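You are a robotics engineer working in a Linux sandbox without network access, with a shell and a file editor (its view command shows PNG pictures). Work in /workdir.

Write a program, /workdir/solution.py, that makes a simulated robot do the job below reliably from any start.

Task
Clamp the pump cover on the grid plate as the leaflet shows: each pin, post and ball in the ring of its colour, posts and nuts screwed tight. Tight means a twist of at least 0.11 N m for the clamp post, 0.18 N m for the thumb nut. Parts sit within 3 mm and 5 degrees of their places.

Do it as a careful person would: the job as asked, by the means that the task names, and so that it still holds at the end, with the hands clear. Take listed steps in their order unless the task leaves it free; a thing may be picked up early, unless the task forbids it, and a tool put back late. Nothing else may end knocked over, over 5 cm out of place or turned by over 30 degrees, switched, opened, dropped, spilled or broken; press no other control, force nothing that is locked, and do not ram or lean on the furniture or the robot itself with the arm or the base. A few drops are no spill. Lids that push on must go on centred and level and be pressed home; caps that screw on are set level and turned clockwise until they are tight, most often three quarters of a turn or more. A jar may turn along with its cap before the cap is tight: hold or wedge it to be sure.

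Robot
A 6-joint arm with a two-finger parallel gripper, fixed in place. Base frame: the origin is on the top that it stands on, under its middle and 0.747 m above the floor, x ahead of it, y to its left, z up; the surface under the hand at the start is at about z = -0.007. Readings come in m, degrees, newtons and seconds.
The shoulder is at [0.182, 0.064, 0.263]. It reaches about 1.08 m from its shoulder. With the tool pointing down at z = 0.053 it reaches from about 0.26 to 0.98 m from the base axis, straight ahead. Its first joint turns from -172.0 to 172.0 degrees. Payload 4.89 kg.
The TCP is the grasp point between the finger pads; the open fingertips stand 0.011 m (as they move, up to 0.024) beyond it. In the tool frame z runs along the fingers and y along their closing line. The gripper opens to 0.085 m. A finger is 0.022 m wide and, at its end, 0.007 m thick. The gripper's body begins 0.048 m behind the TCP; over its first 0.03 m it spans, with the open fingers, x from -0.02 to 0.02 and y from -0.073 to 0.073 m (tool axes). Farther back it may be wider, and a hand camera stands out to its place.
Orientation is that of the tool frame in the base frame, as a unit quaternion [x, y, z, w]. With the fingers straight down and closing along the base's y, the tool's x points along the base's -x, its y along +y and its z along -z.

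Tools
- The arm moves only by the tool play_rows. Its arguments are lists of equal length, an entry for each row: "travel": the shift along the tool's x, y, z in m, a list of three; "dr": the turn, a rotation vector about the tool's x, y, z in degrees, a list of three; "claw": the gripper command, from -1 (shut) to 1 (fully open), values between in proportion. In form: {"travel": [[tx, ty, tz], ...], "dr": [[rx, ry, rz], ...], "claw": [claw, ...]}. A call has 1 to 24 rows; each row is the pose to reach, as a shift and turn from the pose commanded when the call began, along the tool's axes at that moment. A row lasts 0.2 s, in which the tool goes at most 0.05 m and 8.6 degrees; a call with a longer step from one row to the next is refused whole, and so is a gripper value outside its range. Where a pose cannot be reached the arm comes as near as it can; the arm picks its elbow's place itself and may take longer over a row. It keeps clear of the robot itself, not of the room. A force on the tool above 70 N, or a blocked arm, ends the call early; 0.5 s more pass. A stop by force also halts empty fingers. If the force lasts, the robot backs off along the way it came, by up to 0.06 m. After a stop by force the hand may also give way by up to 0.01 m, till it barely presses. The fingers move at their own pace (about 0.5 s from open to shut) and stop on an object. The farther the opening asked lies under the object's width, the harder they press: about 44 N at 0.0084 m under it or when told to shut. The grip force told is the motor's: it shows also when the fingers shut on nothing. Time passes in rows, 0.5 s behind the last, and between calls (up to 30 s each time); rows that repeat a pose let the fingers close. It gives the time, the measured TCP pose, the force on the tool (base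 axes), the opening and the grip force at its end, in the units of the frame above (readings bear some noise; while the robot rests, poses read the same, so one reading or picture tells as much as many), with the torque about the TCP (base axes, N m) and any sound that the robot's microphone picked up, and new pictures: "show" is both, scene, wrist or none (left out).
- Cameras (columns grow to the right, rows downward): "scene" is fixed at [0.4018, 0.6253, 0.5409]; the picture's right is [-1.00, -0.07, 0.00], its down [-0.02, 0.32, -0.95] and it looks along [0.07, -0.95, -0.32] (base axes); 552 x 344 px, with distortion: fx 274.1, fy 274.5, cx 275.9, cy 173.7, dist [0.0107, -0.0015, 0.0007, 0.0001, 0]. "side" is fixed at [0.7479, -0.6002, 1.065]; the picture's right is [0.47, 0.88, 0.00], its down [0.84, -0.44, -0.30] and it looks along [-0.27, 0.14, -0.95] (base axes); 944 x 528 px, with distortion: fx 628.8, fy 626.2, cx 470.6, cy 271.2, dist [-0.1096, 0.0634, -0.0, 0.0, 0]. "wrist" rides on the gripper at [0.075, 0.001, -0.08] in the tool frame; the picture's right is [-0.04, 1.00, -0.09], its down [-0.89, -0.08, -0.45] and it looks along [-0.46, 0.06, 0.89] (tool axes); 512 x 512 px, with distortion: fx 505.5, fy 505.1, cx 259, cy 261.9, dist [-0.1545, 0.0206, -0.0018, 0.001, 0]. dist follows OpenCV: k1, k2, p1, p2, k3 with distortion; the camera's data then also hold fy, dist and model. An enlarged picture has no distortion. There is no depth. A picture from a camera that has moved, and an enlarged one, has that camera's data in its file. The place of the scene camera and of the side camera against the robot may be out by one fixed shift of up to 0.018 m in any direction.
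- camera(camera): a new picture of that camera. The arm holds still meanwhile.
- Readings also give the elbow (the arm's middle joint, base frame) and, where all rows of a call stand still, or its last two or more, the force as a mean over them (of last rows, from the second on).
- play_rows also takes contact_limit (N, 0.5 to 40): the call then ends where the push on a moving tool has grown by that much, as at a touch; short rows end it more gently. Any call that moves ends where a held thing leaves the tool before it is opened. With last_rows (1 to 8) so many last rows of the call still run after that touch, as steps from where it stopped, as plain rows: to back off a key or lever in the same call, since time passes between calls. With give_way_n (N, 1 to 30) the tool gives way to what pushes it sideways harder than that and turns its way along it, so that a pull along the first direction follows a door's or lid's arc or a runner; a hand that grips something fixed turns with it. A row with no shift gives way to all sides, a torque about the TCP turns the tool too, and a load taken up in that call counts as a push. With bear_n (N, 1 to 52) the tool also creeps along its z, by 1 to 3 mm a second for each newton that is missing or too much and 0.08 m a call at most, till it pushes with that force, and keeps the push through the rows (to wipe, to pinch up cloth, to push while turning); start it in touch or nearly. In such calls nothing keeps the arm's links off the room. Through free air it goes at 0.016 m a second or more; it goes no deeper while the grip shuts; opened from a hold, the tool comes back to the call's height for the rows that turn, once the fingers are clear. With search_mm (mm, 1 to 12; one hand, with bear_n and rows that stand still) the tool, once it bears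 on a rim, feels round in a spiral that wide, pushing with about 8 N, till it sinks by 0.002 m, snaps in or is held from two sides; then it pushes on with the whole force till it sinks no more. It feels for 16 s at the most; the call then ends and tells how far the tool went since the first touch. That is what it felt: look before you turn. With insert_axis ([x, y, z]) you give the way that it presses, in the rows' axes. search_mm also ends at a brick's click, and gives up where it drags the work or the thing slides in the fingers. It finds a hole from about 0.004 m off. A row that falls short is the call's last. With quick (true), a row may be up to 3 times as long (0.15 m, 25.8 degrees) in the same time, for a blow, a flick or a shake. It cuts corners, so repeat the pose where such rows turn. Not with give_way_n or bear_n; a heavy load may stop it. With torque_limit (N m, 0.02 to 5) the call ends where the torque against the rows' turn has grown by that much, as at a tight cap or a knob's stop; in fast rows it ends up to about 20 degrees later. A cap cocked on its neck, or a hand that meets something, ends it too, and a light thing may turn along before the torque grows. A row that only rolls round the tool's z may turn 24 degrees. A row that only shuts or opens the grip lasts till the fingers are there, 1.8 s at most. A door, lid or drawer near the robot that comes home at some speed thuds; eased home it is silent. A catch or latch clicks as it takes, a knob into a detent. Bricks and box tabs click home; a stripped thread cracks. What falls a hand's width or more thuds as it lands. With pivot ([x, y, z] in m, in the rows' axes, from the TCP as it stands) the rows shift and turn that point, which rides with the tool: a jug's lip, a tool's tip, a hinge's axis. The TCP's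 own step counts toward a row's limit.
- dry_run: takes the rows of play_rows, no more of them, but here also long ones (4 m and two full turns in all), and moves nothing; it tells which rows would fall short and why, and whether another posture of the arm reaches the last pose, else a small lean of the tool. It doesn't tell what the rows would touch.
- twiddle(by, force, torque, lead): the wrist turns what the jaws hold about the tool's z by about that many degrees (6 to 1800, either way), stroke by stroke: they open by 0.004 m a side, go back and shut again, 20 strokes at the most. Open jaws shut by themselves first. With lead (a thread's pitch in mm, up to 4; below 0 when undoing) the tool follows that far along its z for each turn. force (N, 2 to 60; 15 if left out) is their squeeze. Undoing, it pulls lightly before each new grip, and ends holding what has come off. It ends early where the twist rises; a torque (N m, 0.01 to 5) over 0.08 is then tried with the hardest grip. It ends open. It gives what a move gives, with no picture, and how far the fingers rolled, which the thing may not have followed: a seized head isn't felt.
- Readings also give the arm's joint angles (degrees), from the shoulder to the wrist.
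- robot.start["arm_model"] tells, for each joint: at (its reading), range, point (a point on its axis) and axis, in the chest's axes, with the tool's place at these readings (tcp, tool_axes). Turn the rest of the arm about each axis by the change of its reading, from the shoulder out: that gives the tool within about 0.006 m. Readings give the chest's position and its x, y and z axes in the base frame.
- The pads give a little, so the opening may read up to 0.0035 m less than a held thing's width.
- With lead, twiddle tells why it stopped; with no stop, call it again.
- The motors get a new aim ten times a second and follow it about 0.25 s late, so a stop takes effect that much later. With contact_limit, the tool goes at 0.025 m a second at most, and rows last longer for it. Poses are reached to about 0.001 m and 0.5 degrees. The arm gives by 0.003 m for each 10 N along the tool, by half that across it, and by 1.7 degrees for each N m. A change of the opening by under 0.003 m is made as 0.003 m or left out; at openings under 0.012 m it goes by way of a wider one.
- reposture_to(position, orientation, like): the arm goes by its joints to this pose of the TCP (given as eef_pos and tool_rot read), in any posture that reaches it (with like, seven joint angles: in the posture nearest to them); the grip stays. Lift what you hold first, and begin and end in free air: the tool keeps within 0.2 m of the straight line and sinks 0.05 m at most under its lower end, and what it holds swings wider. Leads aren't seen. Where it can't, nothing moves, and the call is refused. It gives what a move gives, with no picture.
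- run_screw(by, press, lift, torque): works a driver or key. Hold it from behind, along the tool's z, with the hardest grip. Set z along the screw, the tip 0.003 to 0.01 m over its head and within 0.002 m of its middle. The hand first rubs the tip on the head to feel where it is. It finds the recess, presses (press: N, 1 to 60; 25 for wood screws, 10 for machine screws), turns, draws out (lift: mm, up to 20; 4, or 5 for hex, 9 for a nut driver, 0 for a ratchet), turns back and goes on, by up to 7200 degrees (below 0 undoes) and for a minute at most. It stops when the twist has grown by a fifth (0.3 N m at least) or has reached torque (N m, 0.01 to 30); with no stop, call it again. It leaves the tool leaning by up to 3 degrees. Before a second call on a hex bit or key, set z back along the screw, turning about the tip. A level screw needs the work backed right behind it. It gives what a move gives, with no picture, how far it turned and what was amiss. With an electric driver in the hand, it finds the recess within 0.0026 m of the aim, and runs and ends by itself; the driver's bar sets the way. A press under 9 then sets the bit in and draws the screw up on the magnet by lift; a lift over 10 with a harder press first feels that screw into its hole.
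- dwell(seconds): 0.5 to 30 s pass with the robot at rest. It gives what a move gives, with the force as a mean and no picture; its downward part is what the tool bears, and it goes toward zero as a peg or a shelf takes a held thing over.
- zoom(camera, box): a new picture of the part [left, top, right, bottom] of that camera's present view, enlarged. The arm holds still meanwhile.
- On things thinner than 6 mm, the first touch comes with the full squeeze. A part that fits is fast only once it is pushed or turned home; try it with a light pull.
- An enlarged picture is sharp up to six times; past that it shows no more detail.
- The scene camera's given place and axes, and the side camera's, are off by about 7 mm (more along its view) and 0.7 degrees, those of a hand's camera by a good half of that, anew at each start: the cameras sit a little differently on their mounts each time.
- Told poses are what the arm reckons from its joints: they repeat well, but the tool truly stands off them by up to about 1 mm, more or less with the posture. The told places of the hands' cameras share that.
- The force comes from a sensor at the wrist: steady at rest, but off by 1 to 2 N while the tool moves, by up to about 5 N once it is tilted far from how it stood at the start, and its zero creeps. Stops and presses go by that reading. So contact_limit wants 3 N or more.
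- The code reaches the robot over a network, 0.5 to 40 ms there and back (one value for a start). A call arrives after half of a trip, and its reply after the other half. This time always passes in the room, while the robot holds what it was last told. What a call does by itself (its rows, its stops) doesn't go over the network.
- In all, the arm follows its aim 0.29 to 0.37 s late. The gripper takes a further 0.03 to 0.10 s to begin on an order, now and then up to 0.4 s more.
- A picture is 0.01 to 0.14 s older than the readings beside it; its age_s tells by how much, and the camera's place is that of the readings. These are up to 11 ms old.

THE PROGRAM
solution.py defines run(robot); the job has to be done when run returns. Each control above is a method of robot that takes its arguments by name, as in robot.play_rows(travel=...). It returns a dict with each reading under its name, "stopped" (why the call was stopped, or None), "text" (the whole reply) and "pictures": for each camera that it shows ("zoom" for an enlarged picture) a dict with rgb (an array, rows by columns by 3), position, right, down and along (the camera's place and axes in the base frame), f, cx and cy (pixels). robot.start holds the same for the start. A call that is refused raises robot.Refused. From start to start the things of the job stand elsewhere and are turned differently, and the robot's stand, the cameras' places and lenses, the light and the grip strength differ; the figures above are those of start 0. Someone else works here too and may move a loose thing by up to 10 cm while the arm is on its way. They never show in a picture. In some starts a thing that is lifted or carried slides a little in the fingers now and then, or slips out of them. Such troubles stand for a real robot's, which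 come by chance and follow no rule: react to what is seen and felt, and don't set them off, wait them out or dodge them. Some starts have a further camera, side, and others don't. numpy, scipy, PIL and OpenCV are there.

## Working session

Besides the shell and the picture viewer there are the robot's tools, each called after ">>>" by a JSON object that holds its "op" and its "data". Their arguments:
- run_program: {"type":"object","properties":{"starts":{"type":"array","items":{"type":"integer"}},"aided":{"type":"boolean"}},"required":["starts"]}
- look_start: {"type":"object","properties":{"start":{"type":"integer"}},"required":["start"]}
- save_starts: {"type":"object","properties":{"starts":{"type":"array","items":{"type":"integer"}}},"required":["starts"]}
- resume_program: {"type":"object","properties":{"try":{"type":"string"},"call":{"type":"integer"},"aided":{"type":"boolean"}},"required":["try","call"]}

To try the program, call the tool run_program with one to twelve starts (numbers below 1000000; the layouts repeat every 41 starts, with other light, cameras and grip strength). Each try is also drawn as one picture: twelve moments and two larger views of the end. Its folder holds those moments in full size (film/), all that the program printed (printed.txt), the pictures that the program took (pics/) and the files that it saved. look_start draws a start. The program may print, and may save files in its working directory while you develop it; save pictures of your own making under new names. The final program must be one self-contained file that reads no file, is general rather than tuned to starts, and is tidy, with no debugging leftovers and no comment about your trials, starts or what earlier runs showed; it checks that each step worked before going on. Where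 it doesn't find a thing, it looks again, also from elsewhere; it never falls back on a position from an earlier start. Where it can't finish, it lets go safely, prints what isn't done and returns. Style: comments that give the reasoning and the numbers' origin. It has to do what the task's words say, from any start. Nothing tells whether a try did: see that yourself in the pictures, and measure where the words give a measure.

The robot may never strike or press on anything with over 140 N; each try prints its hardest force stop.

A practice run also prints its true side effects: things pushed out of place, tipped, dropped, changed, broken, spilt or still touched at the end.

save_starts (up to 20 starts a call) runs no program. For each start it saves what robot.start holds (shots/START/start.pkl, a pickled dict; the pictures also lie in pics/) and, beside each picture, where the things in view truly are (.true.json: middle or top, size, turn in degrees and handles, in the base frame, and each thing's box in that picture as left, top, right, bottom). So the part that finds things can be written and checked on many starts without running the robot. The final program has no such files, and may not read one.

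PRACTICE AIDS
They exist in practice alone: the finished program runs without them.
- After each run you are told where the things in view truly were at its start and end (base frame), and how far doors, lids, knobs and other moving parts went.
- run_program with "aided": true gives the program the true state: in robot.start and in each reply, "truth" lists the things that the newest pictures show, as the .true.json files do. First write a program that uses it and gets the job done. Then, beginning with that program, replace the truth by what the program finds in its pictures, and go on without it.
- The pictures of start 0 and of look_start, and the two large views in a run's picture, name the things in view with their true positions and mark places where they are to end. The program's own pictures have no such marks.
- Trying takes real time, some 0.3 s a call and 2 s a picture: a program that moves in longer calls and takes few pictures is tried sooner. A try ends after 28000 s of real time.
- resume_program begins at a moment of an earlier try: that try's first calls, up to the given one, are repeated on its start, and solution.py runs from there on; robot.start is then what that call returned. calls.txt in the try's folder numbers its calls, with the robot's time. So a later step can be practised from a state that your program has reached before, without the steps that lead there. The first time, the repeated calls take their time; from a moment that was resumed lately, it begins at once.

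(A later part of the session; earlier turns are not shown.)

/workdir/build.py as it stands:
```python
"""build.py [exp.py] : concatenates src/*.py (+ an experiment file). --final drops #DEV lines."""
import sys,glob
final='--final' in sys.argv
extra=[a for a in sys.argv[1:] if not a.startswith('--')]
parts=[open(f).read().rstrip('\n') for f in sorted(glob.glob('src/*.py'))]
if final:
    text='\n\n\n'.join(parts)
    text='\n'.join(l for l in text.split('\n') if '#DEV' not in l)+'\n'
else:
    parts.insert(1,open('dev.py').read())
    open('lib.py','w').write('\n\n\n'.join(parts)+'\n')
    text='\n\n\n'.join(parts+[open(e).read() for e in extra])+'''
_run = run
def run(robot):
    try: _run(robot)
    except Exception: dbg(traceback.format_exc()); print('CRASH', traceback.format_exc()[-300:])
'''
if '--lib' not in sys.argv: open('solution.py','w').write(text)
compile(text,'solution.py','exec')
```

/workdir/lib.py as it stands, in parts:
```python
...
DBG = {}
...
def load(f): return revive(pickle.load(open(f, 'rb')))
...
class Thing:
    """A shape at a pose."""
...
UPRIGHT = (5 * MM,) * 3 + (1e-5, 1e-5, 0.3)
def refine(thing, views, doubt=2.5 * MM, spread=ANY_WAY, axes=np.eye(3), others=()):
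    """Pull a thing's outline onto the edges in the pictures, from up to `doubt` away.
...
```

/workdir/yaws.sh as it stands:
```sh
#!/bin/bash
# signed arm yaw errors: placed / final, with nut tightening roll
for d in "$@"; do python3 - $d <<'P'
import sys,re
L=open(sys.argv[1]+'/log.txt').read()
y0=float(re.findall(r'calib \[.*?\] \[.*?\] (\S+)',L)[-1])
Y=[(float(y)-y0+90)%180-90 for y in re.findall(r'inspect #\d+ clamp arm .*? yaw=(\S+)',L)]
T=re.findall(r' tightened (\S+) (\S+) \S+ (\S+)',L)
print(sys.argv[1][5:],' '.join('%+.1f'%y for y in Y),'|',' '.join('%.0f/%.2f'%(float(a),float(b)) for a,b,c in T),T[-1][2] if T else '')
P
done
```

```bash
cd /workdir && export OMP_NUM_THREADS=1 OPENBLAS_NUM_THREADS=1 && python3 build.py && cat > t8.py <<'E'
from lib import *
import glob,re
DBG['echo']=1
for d in ['runs/031_start22','runs/031_start20','runs/031_start23']:
    for l in open(d+'/log.txt'):
        m=re.match(r'inspect #(\d+) (.*?) o=.*sup=([\d.]+)',l)
        if m and m[2] in('ball','green post','cover'):
            views,ts,os_=load(f'{d}/o{int(m[1]):03d}.pkl')
            t=Thing(*ts[0]); others=[Thing(*o) for o in os_]
            print(d,m[2],m[3],round(refine(t,views,spread=UPRIGHT,others=others).support,2))
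E
python3 t8.py; grep -n -B12 -A12 "70 N\|above" runs/031_start24/log.txt | head -80
```

```text
runs/031_start22 green post 0.78 0.78
runs/031_start22 ball 0.63 0.72
runs/031_start22 cover 0.83 0.85
runs/031_start22 ball 0.51 0.63
runs/031_start20 green post 0.83 0.83
runs/031_start20 ball 0.81 0.81
runs/031_start20 cover 0.89 0.89
runs/031_start20 ball 0.84 0.84
runs/031_start20 cover 0.91 0.91
runs/031_start23 green post 0.80 0.8
runs/031_start23 ball 0.85 0.85
runs/031_start23 cover 0.93 0.93
runs/031_start23 ball 0.86 0.86
runs/031_start23 cover 0.91 0.91
57- lowered [ 0.291  -0.0541  0.2123]
58-    [465s] {'by': 1080} [ 408.2 -406.4   50.2] F [0.11, -1.1, 0.65] op 0.0312 fingers rolled: 1050.0 | strokes: 7
59-    [510s] {'by': 1080} [ 408.  -406.6   48.2] F [-0.54, 0.24, 0.23] op 0.0312 fingers rolled: 414.0 | strokes: 5 | stopped: the twist at the wrist rose to the torque asked for
60- tightened 1.0228519840157038 0.51 -33.2 65.3
61-inspect #10 red post o=[ 408.3 -406.4   10.8] tilt=0.0 yaw=0.0 sup=0.80 [0.0291 0.0888 0.0539] 0.0
62-=== ball attempt 0 at 522s, real 365s
63-measured #11 ball o=[ 173.4 -219.8    9. ] tilt=0.1 yaw=0.0 sup=0.91 [-0.4672 -0.7006 -1.5653]
64-fetch #11 ball o=[ 173.4 -219.8    9. ] tilt=0.0 yaw=163.5 sup=0.00 gap 0.012 tilt 14.999999993852146 cost 3.750000003121042
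65- hover #12 ball o=[ 173.2 -219.8    9. ] tilt=0.0 yaw=163.5 sup=0.85 [-0.2073 -0.0624  0.    ]
66-    [541s] {'contact_limit': 5} [ 176.3 -223.8   45.7] F [-0.2, 0.2, 0.8] op 0.0293 
67-    [543s] {'contact_limit': 5} [ 175.4 -223.1   41. ] F [0.0, 0.0, 1.8] op 0.0293 
68- lowered [-0.9993  0.1128 -0.1527]
69:    [544s] {} [ 175.8 -223.1   41. ] F [0.2, 0.72, 4.55] op 0.0172 stops so far: 1, the hardest at 70 N | stopped in row 2: the force on the tool passed its limit at 70 N (the readings are from after the stop)
70- gripped 0.0172 0.01736920491158239 59.8
71:    [545s] {'contact_limit': 20} [ 175.8 -222.9   51.2] F [-0.4, 0.1, -0.5] op 0.0175 stops so far: 1, the hardest at 70 N
72:    [551s] {} [ 431.7 -418.1  139.2] F [0.0, -0.4, -0.4] op 0.0172 stops so far: 1, the hardest at 70 N
73:    [554s] {} [ 530.6 -493.8   67.5] F [0.06, -1.05, -0.65] op 0.0172 stops so far: 1, the hardest at 70 N
74- in hand [0.2283 0.02   0.1614] [-0.002   1.4345 -0.0002] 0.7294117647058823
75:    [555s] {} [ 531.3 -494.    60.1] F [-0.5, -1.1, -0.9] op 0.0172 stops so far: 1, the hardest at 70 N
76:    [557s] {} [ 530.4 -493.3   55.7] F [-0.1, -1.4, -1.1] op 0.0172 stops so far: 1, the hardest at 70 N
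77- over [-0.3656  0.5675 12.6779]
78:    [560s] {'contact_limit': 4} [ 530.8 -493.7   43.3] F [-0.2, -0.7, 0.1] op 0.0172 stops so far: 1, the hardest at 70 N | stopped in row 15: CONTACT
79- touched [0.0344 0.1675 0.2779]
80:    [562s] {'contact_limit': 20} [ 531.  -494.1   43.3] F [-1.6, 2.1, 13.1] op 0.0172 stops so far: 1, the hardest at 70 N
81- pressed [ 0.2899 -0.2797  0.2862]
82:    [563s] {} [ 531.  -494.2   43.3] F [-1.51, 1.94, 13.1] op 0.0172 stops so far: 1, the hardest at 70 N
83- push [  1.0304  -2.4696 -13.9035]
84:    [565s] {} [ 530.9 -494.2   43.3] F [0.88, -0.97, 5.89] op 0.0172 stops so far: 1, the hardest at 70 N
85- push [ 2.3222 -0.2757 -6.163 ]
86:    [566s] {} [ 530.5 -493.6   43.3] F [1.99, -1.99, 1.62] op 0.0172 stops so far: 1, the hardest at 70 N
87- push [ 2.5921  0.4111 -1.6952]
88:    [567s] {} [ 529.8 -493.    42.3] F [0.96, -1.25, 0.49] op 0.0296 stops so far: 1, the hardest at 70 N
89:    [569s] {} [ 529.7 -492.7   97.7] F [0.0, -1.7, -0.9] op 0.0296 stops so far: 1, the hardest at 70 N
90:    [572s] {} [ 517.9 -489.9  140.6] F [-0.55, -0.39, 0.02] op 0.085 stops so far: 1, the hardest at 70 N
91:    [575s] {} [ 460.9 -474.1  141. ] F [0.63, -1.18, -0.78] op 0.085 stops so far: 1, the hardest at 70 N
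92-inspect #14 ball o=[ 534.5 -494.8   11. ] tilt=0.0 yaw=0.0 sup=0.83 [-0.102   0.1348  0.2306] 0.0
93-=== rest pin attempt 0 at 575s, real 395s
94:    [579s] {} [ 178.8 -480.5  125.5] F [-0.57, -0.17, 0.15] op 0.085 stops so far: 1, the hardest at 70 N
95:    [583s] {} [ 194.7 -484.3  126. ] F [-0.58, 0.4, -0.06] op 0.085 stops so far: 1, the hardest at 70 N
96-measured #15 rest pin o=[ 195.1 -486.2    8.2] tilt=0.1 yaw=0.0 sup=0.94 [-0.2965 -0.217  -0.6592]
97-fetch #15 rest pin o=[ 195.1 -486.2    8.2] tilt=0.0 yaw=-75.0 sup=0.00 gap 0.012 tilt 0.0 cost 4.372176313864106e-18
98:    [587s] {} [ 195.5 -486.2   60.3] F [-0.49, -0.16, 0.1] op 0.0293 stops so far: 1, the hardest at 70 N
99- hover #16 rest pin o=[ 195.3 -486.     8.2] tilt=0.0 yaw=-75.0 sup=0.91 [ 0.1995  0.1706 -0.    ]
100:    [588s] {} [ 195.4 -485.8   58. ] F [-0.4, -0.4, 0.5] op 0.0293 stops so far: 1, the hardest at 70 N
101:    [589s] {'contact_limit': 5} [ 195.5 -485.9   45.4] F [-0.5, -0.5, 0.6] op 0.0293 stops so far: 1, the hardest at 70 N
102:    [590s] {'contact_limit': 5} [ 194.9 -485.7   40.5] F [-0.6, 0.7, 0.3] op 0.0293 stops so far: 1, the hardest at 70 N
103- lowered [-0.3672  0.3231 -0.5066]
104:    [592s] {} [ 194.8 -485.7   40.6] F [-0.7, 0.11, 0.7] op 0.0168 stops so far: 1, the hardest at 70 N
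105- gripped 0.0168 0.01736920491158239 59.8
106:    [593s] {'contact_limit': 20} [ 195.3 -486.2   50.9] F [-0.2, -0.6, -0.4] op 0.0168 stops so far: 1, the hardest at 70 N
107:    [599s] {} [ 497.6 -397.3   68.7] F [-0.34, 0.15, -0.3] op 0.0168 stops so far: 1, the hardest at 70 N
108:    [600s] {} [ 497.5 -397.4   68.7] F [-0.54, -0.16, -0.32] op 0.0168 stops so far: 1, the hardest at 70 N
109- in hand [0.2114 0.0591 0.1574] [ 0.0033 -0.3085  0.    ] 0.7848101265822784
110:    [601s] {} [ 497.7 -398.3   60.1] F [-0.1, -0.4, 0.2] op 0.0168 stops so far: 1, the hardest at 70 N
111:    [602s] {} [ 498.6 -399.1   56.1] F [-0.8, 0.1, -0.3] op 0.0168 stops so far: 1, the hardest at 70 N
112- over [ 0.4596 -0.8084 12.7984]
113:    [604s] {'contact_limit': 4} [ 498.4 -398.7   52.5] F [-1.5, 0.6, 0.8] op 0.0168 stops so far: 1, the hardest at 70 N | stopped in row 6: CONTACT
114- touched [ 0.2596 -0.4084  9.1984]
115:    [608s] {'bear_n': 8, 'search_mm': 3} [ 498.1 -398.6   43.5] F [-1.67, 1.85, 6.33] op 0.0168 the tool went since the first touch: [-0.0004, 0.0001, -0.0092] | stops so far: 1, the hardest at 70 N | stopped in row 8: it sank and bears again, or is held from two sides
116- searched [ 0.1338 -0.1762  0.201 ]
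117:    [610s] {'contact_limit': 20} [ 498.1 -398.6   43.5] F [-3.6, 3.8, 15.9] op 0.0168 stops so far: 1, the hardest at 70 N
118- pressed [ 0.069  -0.2416  0.1998]
119:    [611s] {} [ 498.1 -398.6   43.5] F [-3.63, 3.8, 15.88] op 0.0168 stops so far: 1, the hardest at 70 N
120- push [  3.0581   4.017  -16.192 ]
121:    [612s] {} [ 498.  -398.5   43.5] F [0.26, -1.16, 5.29] op 0.0168 stops so far: 1, the hardest at 70 N
122- push [-0.8032 -1.0064 -5.6084]
123:    [614s] {} [ 497.9 -398.5   43.5] F [-0.68, -0.28, 1.34] op 0.0168 stops so far: 1, the hardest at 70 N
124- push [ 0.1409 -0.1122 -1.6605]
125:    [615s] {} [ 497.9 -398.5   43.4] F [-0.66, -0.26, 0.69] op 0.0296 stops so far: 1, the hardest at 70 N
126:    [616s] {} [ 497.9 -398.2   97.9] F [0.4, -0.2, -0.1] op 0.0296 stops so far: 1, the hardest at 70 N
127:    [619s] {} [ 515.2 -398.4  127.9] F [-0.33, -0.06, 0.53] op 0.085 stops so far: 1, the hardest at 70 N
128:    [621s] {} [ 452.9 -399.8  128.4] F [0.57, -1.55, -0.2] op 0.085 stops so far: 1, the hardest at 70 N
129-inspect #18 rest pin o=[ 498.6 -398.5   10.8] tilt=0.0 yaw=-0.0 sup=0.94 [ 0.1334 -0.2296  0.0091] 0.0
130-=== locating pin attempt 0 at 621s, real 421s
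131:    [625s] {} [ 398.5 -314.4  128.5] F [-1.06, -0.03, 0.18] op 0.085 stops so far: 1, the hardest at 70 N
132:    [627s] {} [ 457.4 -311.9  127.6] F [-1.16, 1.09, 1.99] op 0.085 stops so far: 1, the hardest at 70 N
133-measured #19 locating pin o=[ 381.  -312.9    8.2] tilt=0.1 yaw=0.0 sup=0.96 [ 0.0344 -0.1956 -1.2399]
134-fetch #19 locating pin o=[ 381.  -312.9    8.2] tilt=0.0 yaw=-85.5 sup=0.00 gap 0.012 tilt 0.0 cost 1.3708210182896165e-18
135:    [634s] {} [ 381.2 -313.3   65.7] F [-0.09, -0.41, 0.38] op 0.0293 stops so far: 1, the hardest at 70 N
136:    [635s] {} [ 381.2 -313.4   65.8] F [-0.15, -0.34, 0.38] op 0.0293 stops so far: 1, the hardest at 70 N
```

```bash
cd /workdir && python3 build.py
```

```text
(no output)
```

>>> {"op": "run_program", "data": {"starts": [25,27,66,68,51,22,65,82]}}

```text
start 25: the program ran to its end; ended at 3677 s after 1653 calls; force stops 0; side effects: none; picture: runs/035_start25/film.png
truly, at the start (base frame, m): locating pin middle [0.553, -0.289, 0.012], turned 42.0 degrees; locating pin middle [0.431, -0.37, 0.012], turned 134.0 degrees; rest pin middle [0.413, -0.128, 0.007], turned 83.0 degrees; tooling ball middle [0.244, -0.304, 0.021], turned -38.0 degrees; pump cover middle [0.775, -0.243, 0.004], turned 45.0 degrees; clamp arm middle [0.803, -0.05, -0.005], turned 120.0 degrees; clamp arm middle [0.932, -0.121, -0.005], turned 123.0 degrees; clamp post middle [0.406, -0.283, 0.001], turned -67.0 degrees; thumb nut middle [0.547, -0.376, 0.0], turned 164.0 degrees; clamp post middle [0.43, -0.06, 0.001], turned 1.0 degrees; thumb nut middle [0.723, -0.319, 0.0], turned -61.0 degrees; fixture leaflet middle [0.392, 0.095, 0.122], turned 16.0 degrees; cylinder leaflet middle [0.428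, 0.563, 0.122], turned -170.0 degrees
truly, at the end (base frame, m): locating pin middle [0.539, -0.201, 0.015], turned 133.0 degrees; locating pin middle [0.597, -0.19, 0.015], turned 147.0 degrees; rest pin middle [0.562, -0.166, 0.01], turned 169.0 degrees; tooling ball middle [0.636, -0.242, 0.024], turned -8.0 degrees; pump cover middle [0.566, -0.184, 0.039], turned 11.0 degrees; clamp arm middle [0.634, -0.183, 0.043], turned -169.0 degrees; clamp arm middle [0.501, -0.207, 0.043], turned 11.0 degrees; clamp post middle [0.481, -0.211, 0.026], turned 65.0 degrees; thumb nut middle [0.481, -0.211, 0.057], turned -157.0 degrees; clamp post middle [0.654, -0.179, 0.026], turned 22.0 degrees; thumb nut middle [0.654, -0.179, 0.057], turned -20.0 degrees; fixture leaflet middle [0.392, 0.088, 0.122], turned 16.0 degrees
Setback: the nut is not in the fingers.
The cover is clamped.

start 27: the program ran to its end; ended at 1549 s after 515 calls; force stops 0; side effects: none; picture: runs/035_start27/film.png
truly, at the start (base frame, m): locating pin middle [0.398, -0.121, 0.018], turned 38.0 degrees; locating pin middle [0.477, -0.121, 0.018], turned -4.0 degrees; rest pin middle [0.374, -0.408, 0.013], turned -142.0 degrees; tooling ball middle [0.536, -0.172, 0.028], turned -117.0 degrees; pump cover middle [0.708, -0.423, 0.011], turned 109.0 degrees; clamp arm middle [0.824, -0.043, 0.002], turned 93.0 degrees; clamp arm middle [0.881, -0.155, 0.002], turned 77.0 degrees; clamp post middle [0.466, -0.426, 0.008], turned -82.0 degrees; thumb nut middle [0.803, -0.378, 0.006], turned -143.0 degrees; clamp post middle [0.62, -0.184, 0.008], turned 148.0 degrees; thumb nut middle [0.787, -0.294, 0.006], turned -176.0 degrees; fixture leaflet middle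 [0.455, 0.033, 0.125], turned 6.0 degrees; cylinder leaflet middle [0.529, 0.528, 0.125], turned 178.0 degrees
truly, at the end (base frame, m): locating pin middle [0.619, -0.296, 0.021], turned 59.0 degrees; locating pin middle [0.56, -0.299, 0.021], turned 59.0 degrees; rest pin middle [0.588, -0.268, 0.016], turned -11.0 degrees; tooling ball middle [0.651, -0.353, 0.031], turned -2.0 degrees; pump cover middle [0.59, -0.286, 0.046], turned 3.0 degrees; clamp arm middle [0.523, -0.3, 0.049], turned 3.0 degrees; clamp arm middle [0.656, -0.295, 0.049], turned -177.0 degrees; clamp post middle [0.501, -0.301, 0.032], turned -70.0 degrees; thumb nut middle [0.501, -0.301, 0.063], turned -1.0 degrees; clamp post middle [0.677, -0.293, 0.032], turned -75.0 degrees; thumb nut middle [0.677, -0.293, 0.063], turned -42.0 degrees; fixture leaflet middle [0.457, 0.029, 0.125], turned 6.0 degrees
The cover is clamped.

start 66: the program ran to its end; ended at 1547 s after 548 calls; force stops 0; side effects: none; picture: runs/035_start66/film.png
truly, at the start (base frame, m): locating pin middle [0.553, -0.289, 0.012], turned 42.0 degrees; locating pin middle [0.431, -0.37, 0.012], turned 134.0 degrees; rest pin middle [0.413, -0.128, 0.007], turned 83.0 degrees; tooling ball middle [0.244, -0.304, 0.021], turned -38.0 degrees; pump cover middle [0.775, -0.243, 0.004], turned 45.0 degrees; clamp arm middle [0.803, -0.05, -0.005], turned 120.0 degrees; clamp arm middle [0.932, -0.121, -0.005], turned 123.0 degrees; clamp post middle [0.406, -0.283, 0.001], turned -67.0 degrees; thumb nut middle [0.547, -0.376, 0.0], turned 164.0 degrees; clamp post middle [0.43, -0.06, 0.001], turned 1.0 degrees; thumb nut middle [0.723, -0.319, 0.0], turned -61.0 degrees; fixture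 leaflet middle [0.392, 0.095, 0.122], turned 16.0 degrees; cylinder leaflet middle [0.428, 0.563, 0.122], turned -170.0 degrees
truly, at the end (base frame, m): locating pin middle [0.539, -0.201, 0.015], turned 137.0 degrees; locating pin middle [0.596, -0.19, 0.015], turned 49.0 degrees; rest pin middle [0.563, -0.166, 0.01], turned 18.0 degrees; tooling ball middle [0.636, -0.243, 0.024], turned -50.0 degrees; pump cover middle [0.566, -0.184, 0.039], turned 11.0 degrees; clamp arm middle [0.633, -0.184, 0.043], turned -169.0 degrees; clamp arm middle [0.502, -0.207, 0.043], turned 11.0 degrees; clamp post middle [0.481, -0.211, 0.026], turned 69.0 degrees; thumb nut middle [0.481, -0.211, 0.057], turned -94.0 degrees; clamp post middle [0.654, -0.179, 0.026], turned 23.0 degrees; thumb nut middle [0.654, -0.179, 0.057], turned 6.0 degrees; fixture leaflet middle [0.396, 0.093, 0.122], turned 16.0 degrees
The cover is clamped.

start 68: the program ran to its end; ended at 1581 s after 528 calls; force stops 0; side effects: none; picture: runs/035_start68/film.png
truly, at the start (base frame, m): locating pin middle [0.398, -0.121, 0.018], turned 38.0 degrees; locating pin middle [0.477, -0.121, 0.018], turned -4.0 degrees; rest pin middle [0.374, -0.408, 0.013], turned -142.0 degrees; tooling ball middle [0.536, -0.172, 0.028], turned -117.0 degrees; pump cover middle [0.708, -0.423, 0.011], turned 109.0 degrees; clamp arm middle [0.824, -0.043, 0.002], turned 93.0 degrees; clamp arm middle [0.881, -0.155, 0.002], turned 77.0 degrees; clamp post middle [0.466, -0.426, 0.008], turned -82.0 degrees; thumb nut middle [0.803, -0.378, 0.006], turned -143.0 degrees; clamp post middle [0.622, -0.181, 0.008], turned 148.0 degrees; thumb nut middle [0.787, -0.294, 0.006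], turned -176.0 degrees; fixture leaflet middle [0.455, 0.033, 0.125], turned 6.0 degrees; cylinder leaflet middle [0.529, 0.528, 0.125], turned 178.0 degrees
truly, at the end (base frame, m): locating pin middle [0.619, -0.296, 0.021], turned -169.0 degrees; locating pin middle [0.56, -0.299, 0.021], turned 92.0 degrees; rest pin middle [0.588, -0.268, 0.016], turned -35.0 degrees; tooling ball middle [0.65, -0.353, 0.031], turned 75.0 degrees; pump cover middle [0.589, -0.287, 0.046], turned 3.0 degrees; clamp arm middle [0.523, -0.3, 0.049], turned 3.0 degrees; clamp arm middle [0.657, -0.294, 0.049], turned -178.0 degrees; clamp post middle [0.501, -0.301, 0.032], turned -70.0 degrees; thumb nut middle [0.501, -0.301, 0.063], turned 107.0 degrees; clamp post middle [0.677, -0.293, 0.032], turned -76.0 degrees; thumb nut middle [0.677, -0.293, 0.063], turned 47.0 degrees; fixture leaflet middle [0.455, 0.031, 0.125], turned 7.0 degrees
The cover is clamped.

start 51: the program ran to its end; ended at 1506 s after 541 calls; force stops 0; side effects: none; picture: runs/035_start51/film.png
truly, at the start (base frame, m): locating pin middle [0.612, -0.001, 0.017], turned -38.0 degrees; locating pin middle [0.569, -0.06, 0.017], turned 167.0 degrees; rest pin middle [0.595, -0.266, 0.012], turned -156.0 degrees; tooling ball middle [0.441, -0.257, 0.026], turned 161.0 degrees; pump cover middle [0.701, 0.024, 0.01], turned 90.0 degrees; clamp arm middle [0.761, -0.214, 0.001], turned 129.0 degrees; clamp arm middle [0.793, -0.062, 0.001], turned 112.0 degrees; clamp post middle [0.365, -0.254, 0.007], turned 165.0 degrees; thumb nut middle [0.839, -0.236, 0.006], turned 2.0 degrees; clamp post middle [0.326, -0.034, 0.007], turned -29.0 degrees; thumb nut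 middle [0.93, -0.193, 0.006], turned -57.0 degrees; fixture leaflet middle [0.429, 0.155, 0.136], turned 8.0 degrees
truly, at the end (base frame, m): locating pin middle [0.556, -0.148, 0.02], turned 147.0 degrees; locating pin middle [0.5, -0.154, 0.02], turned 132.0 degrees; rest pin middle [0.524, -0.123, 0.015], turned 11.0 degrees; tooling ball middle [0.59, -0.201, 0.029], turned -173.0 degrees; pump cover middle [0.527, -0.14, 0.044], turned 6.0 degrees; clamp arm middle [0.592, -0.144, 0.047], turned -173.0 degrees; clamp arm middle [0.464, -0.158, 0.047], turned 6.0 degrees; clamp post middle [0.444, -0.16, 0.031], turned 63.0 degrees; thumb nut middle [0.612, -0.141, 0.06], turned -100.0 degrees; clamp post middle [0.612, -0.141, 0.031], turned -86.0 degrees; thumb nut middle [0.444, -0.16, 0.06], turned 150.0 degrees; fixture leaflet middle [0.429, 0.151, 0.136], turned 7.0 degrees
The cover is clamped.

start 22: the program ran to its end; ended at 1765 s after 625 calls; force stops 0; side effects: none; picture: runs/035_start22/film.png
truly, at the start (base frame, m): locating pin middle [0.743, -0.091, 0.017], turned 76.0 degrees; locating pin middle [0.567, -0.071, 0.017], turned 36.0 degrees; rest pin middle [0.514, -0.195, 0.012], turned 17.0 degrees; tooling ball middle [0.452, -0.433, 0.027], turned -123.0 degrees; pump cover middle [0.831, -0.196, 0.01], turned -86.0 degrees; clamp arm middle [0.696, -0.359, 0.001], turned -91.0 degrees; clamp arm middle [0.764, -0.313, 0.001], turned 27.0 degrees; clamp post middle [0.589, -0.416, 0.007], turned -78.0 degrees; thumb nut middle [0.919, -0.084, 0.005], turned 77.0 degrees; clamp post middle [0.588, -0.119, 0.007], turned 11.0 degrees; thumb nut middle [0.984, -0.154, 0.005], turned -172.0 degrees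; fixture leaflet middle [0.589, 0.071, 0.135], turned 13.0 degrees; cylinder leaflet middle [0.552, 0.515, 0.135], turned -163.0 degrees
truly, at the end (base frame, m): locating pin middle [0.691, -0.225, 0.02], turned -153.0 degrees; locating pin middle [0.633, -0.238, 0.02], turned 99.0 degrees; rest pin middle [0.655, -0.202, 0.015], turned -10.0 degrees; tooling ball middle [0.732, -0.277, 0.03], turned 18.0 degrees; pump cover middle [0.659, -0.221, 0.045], turned 12.0 degrees; clamp arm middle [0.728, -0.218, 0.048], turned -167.0 degrees; clamp arm middle [0.596, -0.246, 0.048], turned 13.0 degrees; clamp post middle [0.575, -0.25, 0.031], turned 17.0 degrees; thumb nut middle [0.749, -0.213, 0.063], turned 26.0 degrees; clamp post middle [0.749, -0.213, 0.031], turned -24.0 degrees; thumb nut middle [0.575, -0.25, 0.063], turned -174.0 degrees; pin holder middle [0.381, -0.288, 0.005], turned 43.0 degrees; fixture leaflet middle [0.589, 0.071, 0.135], turned 13.0 degrees
Setback: the rest pin is no longer where it was.
The cover is clamped.

start 65: the program ran to its end; ended at 1352 s after 498 calls; force stops 0; side effects: none; picture: runs/035_start65/film.png
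truly, at the start (base frame, m): locating pin middle [0.381, -0.314, 0.019], turned -5.0 degrees; locating pin middle [0.123, -0.387, 0.019], turned -151.0 degrees; rest pin middle [0.194, -0.487, 0.014], turned -107.0 degrees; tooling ball middle [0.173, -0.221, 0.028], turned 76.0 degrees; pump cover middle [0.742, -0.515, 0.012], turned -67.0 degrees; clamp arm middle [0.785, -0.396, 0.003], turned 14.0 degrees; clamp arm middle [0.594, -0.323, 0.003], turned 94.0 degrees; clamp post middle [0.596, -0.324, 0.018], turned 169.0 degrees; thumb nut middle [0.54, -0.611, 0.007], turned 145.0 degrees; clamp post middle [0.292, -0.207, 0.009], turned 11.0 degrees; thumb nut middle [0.675, -0.333, 0.007], turned 56.0 degrees; fixture leaflet middle [0.664, -0.117, 0.139], turned -5.0 degrees
truly, at the end (base frame, m): locating pin middle [0.464, -0.421, 0.022], turned -176.0 degrees; locating pin middle [0.52, -0.434, 0.022], turned 176.0 degrees; rest pin middle [0.498, -0.399, 0.017], turned -165.0 degrees; tooling ball middle [0.534, -0.496, 0.031], turned -66.0 degrees; pump cover middle [0.494, -0.417, 0.046], turned -13.0 degrees; clamp arm middle [0.428, -0.412, 0.049], turned -13.0 degrees; clamp arm middle [0.556, -0.443, 0.049], turned 167.0 degrees; clamp post middle [0.408, -0.407, 0.033], turned 176.0 degrees; thumb nut middle [0.408, -0.407, 0.063], turned 129.0 degrees; clamp post middle [0.575, -0.447, 0.033], turned -168.0 degrees; thumb nut middle [0.575, -0.447, 0.063], turned -161.0 degrees; pin holder middle [0.276, -0.367, 0.007], turned -19.0 degrees; fixture leaflet middle [0.664, -0.117, 0.139], turned -5.0 degrees
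The cover is clamped.

start 82: the program ran to its end; ended at 1464 s after 526 calls; force stops 0; side effects: none; picture: runs/035_start82/film.png
truly, at the start (base frame, m): locating pin middle [0.374, -0.91, 0.013], turned -160.0 degrees; locating pin middle [0.226, -0.817, 0.013], turned 81.0 degrees; rest pin middle [0.521, -0.547, 0.008], turned -175.0 degrees; tooling ball middle [0.365, -0.655, 0.022], turned 4.0 degrees; pump cover middle [0.373, -0.34, 0.006], turned -85.0 degrees; clamp arm middle [0.525, -0.439, -0.002], turned 144.0 degrees; clamp arm middle [0.452, -0.079, -0.002], turned 20.0 degrees; clamp post middle [0.282, -0.624, 0.003], turned 103.0 degrees; thumb nut middle [0.547, -0.332, 0.002], turned -32.0 degrees; clamp post middle [0.294, -0.796, 0.003], turned 170.0 degrees; thumb nut middle [0.472, -0.332, 0.002], turned -59.0 degrees
truly, at the end (base frame, m): locating pin middle [0.391, -0.535, 0.016], turned 84.0 degrees; locating pin middle [0.386, -0.48, 0.016], turned -177.0 degrees; rest pin middle [0.361, -0.51, 0.011], turned -84.0 degrees; tooling ball middle [0.438, -0.447, 0.025], turned 147.0 degrees; pump cover middle [0.378, -0.508, 0.039], turned 96.0 degrees; clamp arm middle [0.382, -0.444, 0.042], turned -84.0 degrees; clamp arm middle [0.395, -0.571, 0.042], turned 96.0 degrees; clamp post middle [0.397, -0.591, 0.026], turned 95.0 degrees; thumb nut middle [0.396, -0.591, 0.056], turned 155.0 degrees; clamp post middle [0.38, -0.425, 0.026], turned -91.0 degrees; thumb nut middle [0.38, -0.425, 0.056], turned -154.0 degrees; pin holder middle [0.409, -0.732, 0.001], turned 46.0 degrees
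The cover is clamped.
```

```bash
cd /workdir && grep -n "===\|SETBACK\|leaflet\|aside\|drag\|spot\|cannot" runs/035_start25/log.txt | cut -c1-220 | head -120; grep -n "leaflet" runs/035_start*/log.txt; ./yaws.sh runs/035*
```

```text
2:leaflet aside [0.1009 0.0289 0.    ]
8:spot [ 0.7224 -0.3192  0.0041] #0 nut o=[ 723.2 -319.6  -10. ] tilt=0.8 yaw=0.0 sup=0.73 [('rest pin', 0.31), ('nut', 0.73)]
9:spot [ 0.545  -0.3772  0.0041] #0 nut o=[ 546.8 -375.9  -10. ] tilt=0.4 yaw=-0.0 sup=0.73 [('rest pin', 0.33), ('nut', 0.73)]
10:spot [ 0.939  -0.1422  0.0041] None [('rest pin', 0.47), ('rest pin', 0.34), ('cover', 0.18)]
11:spot [ 0.3967 -0.2621  0.0041] #0 holder o=[ 308.7 -201.6   -9.6] tilt=0.0 yaw=10.4 sup=0.00 [('rest pin', 0.47), ('rest pin', 0.34), ('cover', 0.18)]
12:spot [ 0.3967 -0.2621  0.0041] #0 red post o=[ 397.1 -263.2    0.6] tilt=89.1 yaw=-66.6 sup=0.73 [('red post', 0.73)]
13:spot [ 0.4126 -0.127   0.0041] #0 rest pin o=[ 412.7 -128.4    0.8] tilt=0.7 yaw=-0.0 sup=0.80 [('rest pin', 0.8)]
14:spot [ 0.7688 -0.2396  0.0041] #0 cover o=[ 782.8 -251.5  -10.6] tilt=0.2 yaw=45.2 sup=0.90 [('ball', 0.41), ('cover', 0.9)]
15:spot [ 0.8146 -0.0736  0.0041] #0 clamp arm o=[812.7 -68.9  -9.6] tilt=0.2 yaw=119.7 sup=0.86 [('clamp arm', 0.86)]
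16:spot [ 0.4322 -0.3725  0.0041] #0 locating pin o=[ 430.4 -370.5    1.3] tilt=0.3 yaw=-0.0 sup=0.82 [('locating pin', 0.82)]
17:spot [ 0.5542 -0.2891  0.0041] #0 locating pin o=[ 553.1 -289.     2. ] tilt=0.3 yaw=-0.0 sup=0.84 [('locating pin', 0.84)]
18:spot [ 0.4058 -0.0622  0.0041] #0 green post o=[408.1 -60.4   0.4] tilt=91.1 yaw=0.8 sup=0.73 [('green post', 0.73)]
19:spot [ 0.9103 -0.0967  0.0041] None []
20:spot [ 0.2479 -0.3097  0.0041] #0 ball o=[ 243.5 -303.9    2.1] tilt=0.0 yaw=0.0 sup=0.86 [('ball', 0.86)]
21:spot [-0.0044 -0.5136  0.0041] None []
22:spot [ 0.1781 -0.0125  0.0041] None []
23:cannot face [0.182  0.0493 0.0041] 0
24:spot [0.182  0.0493 0.0041] None []
25:spot [ 0.3351 -0.5632  0.0041] None []
26:spot [ 1.2121 -0.3005  0.0041] None []
27:spot [ 0.0333 -0.6084  0.0041] None []
28:spot [ 0.4742 -0.5732  0.0041] None []
29:spot [ 0.4541 -0.6023  0.0041] None []
30:spot [ 0.2188 -0.5388  0.0041] None []
31:spot [ 0.1941 -0.4874  0.0041] None []
32:spot [ 0.9975 -0.3501  0.0041] None []
33:spot [ 0.5525 -0.5843  0.0041] None []
34:spot [ 0.3179 -0.4697  0.0041] None []
35:spot [ 0.2658 -0.6013  0.0041] None []
36:spot [ 1.0744 -0.3258  0.0041] None []
37:spot [ 0.3068 -0.4921  0.0041] None []
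38:spot [ 0.577  -0.5798  0.0041] None []
39:spot [ 0.1628 -0.483   0.0041] None []
40:spot [ 0.6613 -0.4016  0.0041] None []
41:spot [ 0.8884 -0.365   0.0041] None []
42:spot [ 0.3401 -0.6182  0.0041] None []
43:spot [ 0.6834 -0.5501  0.0041] None []
44:spot [ 0.5952 -0.4849  0.0041] None []
45:spot [ 0.0439 -0.5556  0.0041] None []
46:spot [ 0.2131 -0.6466  0.0041] None []
47:spot [ 0.2055 -0.6327  0.0041] None []
48:spot [ 0.076  -0.509   0.0041] None []
49:spot [ 0.4402 -0.554   0.0041] None []
50:cannot face [ 0.0766 -0.1134  0.0041] 0
51:spot [ 0.9439 -0.1413  0.0041] None []
52:spot [ 0.9112 -0.1016  0.0041] None []
53:spot [ 0.2412 -0.3008  0.0041] #0 ball o=[ 243.2 -304.1    2.6] tilt=0.0 yaw=-0.0 sup=0.84 [('ball', 0.84)]
54:spot [-0.0017 -0.5284  0.0041] None []
55:spot [ 1.0359 -0.3379  0.0041] None []
56:spot [ 0.1758 -0.5263  0.0041] None []
57:spot [ 0.8187 -0.4286  0.0041] None []
58:spot [ 0.655  -0.4231  0.0041] None []
59:spot [ 0.3217 -0.0471  0.0041] None []
60:spot [ 0.8598 -0.3754  0.0041] None []
61:spot [ 0.8572 -0.4165  0.0041] None []
62:spot [ 0.356  -0.4831  0.0041] None []
63:spot [ 0.1015 -0.5094  0.0041] None []
64:spot [0.7177 0.0663 0.0041] None []
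65:spot [ 0.5607 -0.4353  0.0041] None []
66:spot [ 0.2607 -0.4904  0.0041] None []
67:spot [ 0.1895 -0.1578  0.0041] None []
68:spot [ 0.3001 -0.4832  0.0041] None []
69:spot [ 0.727  -0.3997  0.0041] None []
70:spot [ 0.5115 -0.4444  0.0041] None []
71:spot [ 0.9228 -0.3587  0.0041] None []
72:spot [ 0.4337 -0.4637  0.0041] None []
73:spot [ 0.943  -0.1364  0.0041] None []
74:spot [ 0.9152 -0.0958  0.0041] None []
75:spot [ 0.3269 -0.463   0.0041] None []
76:spot [ 0.2482 -0.4774  0.0041] None []
77:spot [ 0.4145 -0.4418  0.0041] None []
78:spot [ 0.1695 -0.4919  0.0041] None []
79:spot [ 0.013  -0.5257  0.0041] None []
80:spot [ 0.1015 -0.5094  0.0041] None []
81:spot [ 0.4098 -0.6104  0.0041] None []
82:spot [ 0.7292 -0.3841  0.0041] None []
83:spot [ 0.49   -0.4381  0.0041] None []
84:spot [ 0.2273 -0.5575  0.0041] None []
85:spot [ 0.2452 -0.6     0.0041] None []
86:spot [ 0.1602 -0.58    0.0041] None []
87:spot [ 0.1468 -0.5621  0.0041] None []
88:spot [ 0.0676 -0.5462  0.0041] None []
89:spot [ 0.3104 -0.5118  0.0041] None []
90:spot [ 0.1043 -0.5801  0.0041] None []
91:spot [ 0.3194 -0.561   0.0041] None []
92:spot [ 0.6268 -0.4079  0.0041] None []
93:spot [ 0.4021 -0.5407  0.0041] None []
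94:spot [ 0.5916 -0.4652  0.0041] None []
95:spot [ 0.6311 -0.5698  0.0041] None []
96:spot [ 0.6532 -0.4133  0.0041] None []
97:spot [ 0.6065 -0.5184  0.0041] None []
98:spot [ 0.8519 -0.4988  0.0041] None []
99:spot [ 0.7742 -0.5182  0.0041] None []
100:spot [ 0.3168 -0.6021  0.0041] None []
101:spot [ 0.5737 -0.4228  0.0041] None []
102:spot [ 0.5747 -0.5395  0.0041] None []
103:=== green post attempt 0 at 1124s, real 711s
127:spot [ 0.939  -0.1422  0.0041] None []
128:spot [ 0.9103 -0.0967  0.0041] None []
129:spot [-0.0044 -0.5136  0.0041] None []
130:spot [ 0.1781 -0.0125  0.0041] None []
131:cannot face [0.182  0.0493 0.0041] 0
132:spot [0.182  0.0493 0.0041] None []
133:spot [ 0.0333 -0.6084  0.0041] None []
134:spot [ 0.6541 -0.1793  0.0041] None []
135:spot [ 0.3032 -0.4724  0.0041] None []
136:spot [ 1.0753 -0.3307  0.0041] None []
137:spot [ 0.4492 -0.6032  0.0041] None []
138:spot [ 0.4476 -0.207   0.0041] None []
139:spot [ 0.2658 -0.6013  0.0041] None []
140:spot [ 0.3655 -0.5627  0.0041] None []
141:spot [ 0.3521 -0.6007  0.0041] None []
142:spot [ 0.3459 -0.6222  0.0041] None []
143:spot [ 1.2121 -0.3005  0.0041] None []
144:spot [ 0.4966 -0.5844  0.0041] None []
145:spot [ 0.4281 -0.5715  0.0041] None []
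146:spot [ 0.2131 -0.6466  0.0041] None []
147:spot [ 0.9297 -0.4794  0.0041] None []
148:spot [ 0.8835 -0.3659  0.0041] None []
149:spot [ 0.1961 -0.609   0.0041] None []
runs/035_start25/log.txt:2:leaflet aside [0.1009 0.0289 0.    ]
runs/035_start27/log.txt:2:leaflet aside [0.0646 0.0074 0.    ]
runs/035_start51/log.txt:2:leaflet aside [0.0347 0.0043 0.    ]
runs/035_start66/log.txt:2:leaflet aside [0.1055 0.0311 0.    ]
runs/035_start68/log.txt:2:leaflet aside [0.0497 0.0055 0.    ]
035_start22 +1.1 +1.2 +0.4 +0.4 | 1/0.49 1/0.46 3/0.32 3/0.29 46.5
035_start25 +0.8 +1.1 +1.1 +0.8 | 10/0.29 2/0.48 3/0.39 2/0.57 58.8
035_start27 +1.5 +1.1 +0.9 +0.6 | 1/0.82 1/0.90 2/0.43 1/0.36 86.7
035_start51 +1.0 +1.1 +1.0 +0.1 | 3/0.54 1/0.29 3/0.39 4/0.37 78.7
035_start65 +0.8 +0.3 +0.4 +0.3 | 1/0.42 2/0.32 2/0.28 4/0.35 50.7
035_start66 +0.9 +1.1 +0.7 +0.3 | 3/0.29 5/0.63 4/0.35 5/0.47 82.1
035_start68 +1.2 +0.7 -0.6 +0.0 | 3/0.32 2/0.50 2/0.34 2/0.29 42.9
035_start82 +1.3 +1.0 +0.7 +0.4 | 5/0.60 4/0.28 1/0.38 2/0.32 87.0
```

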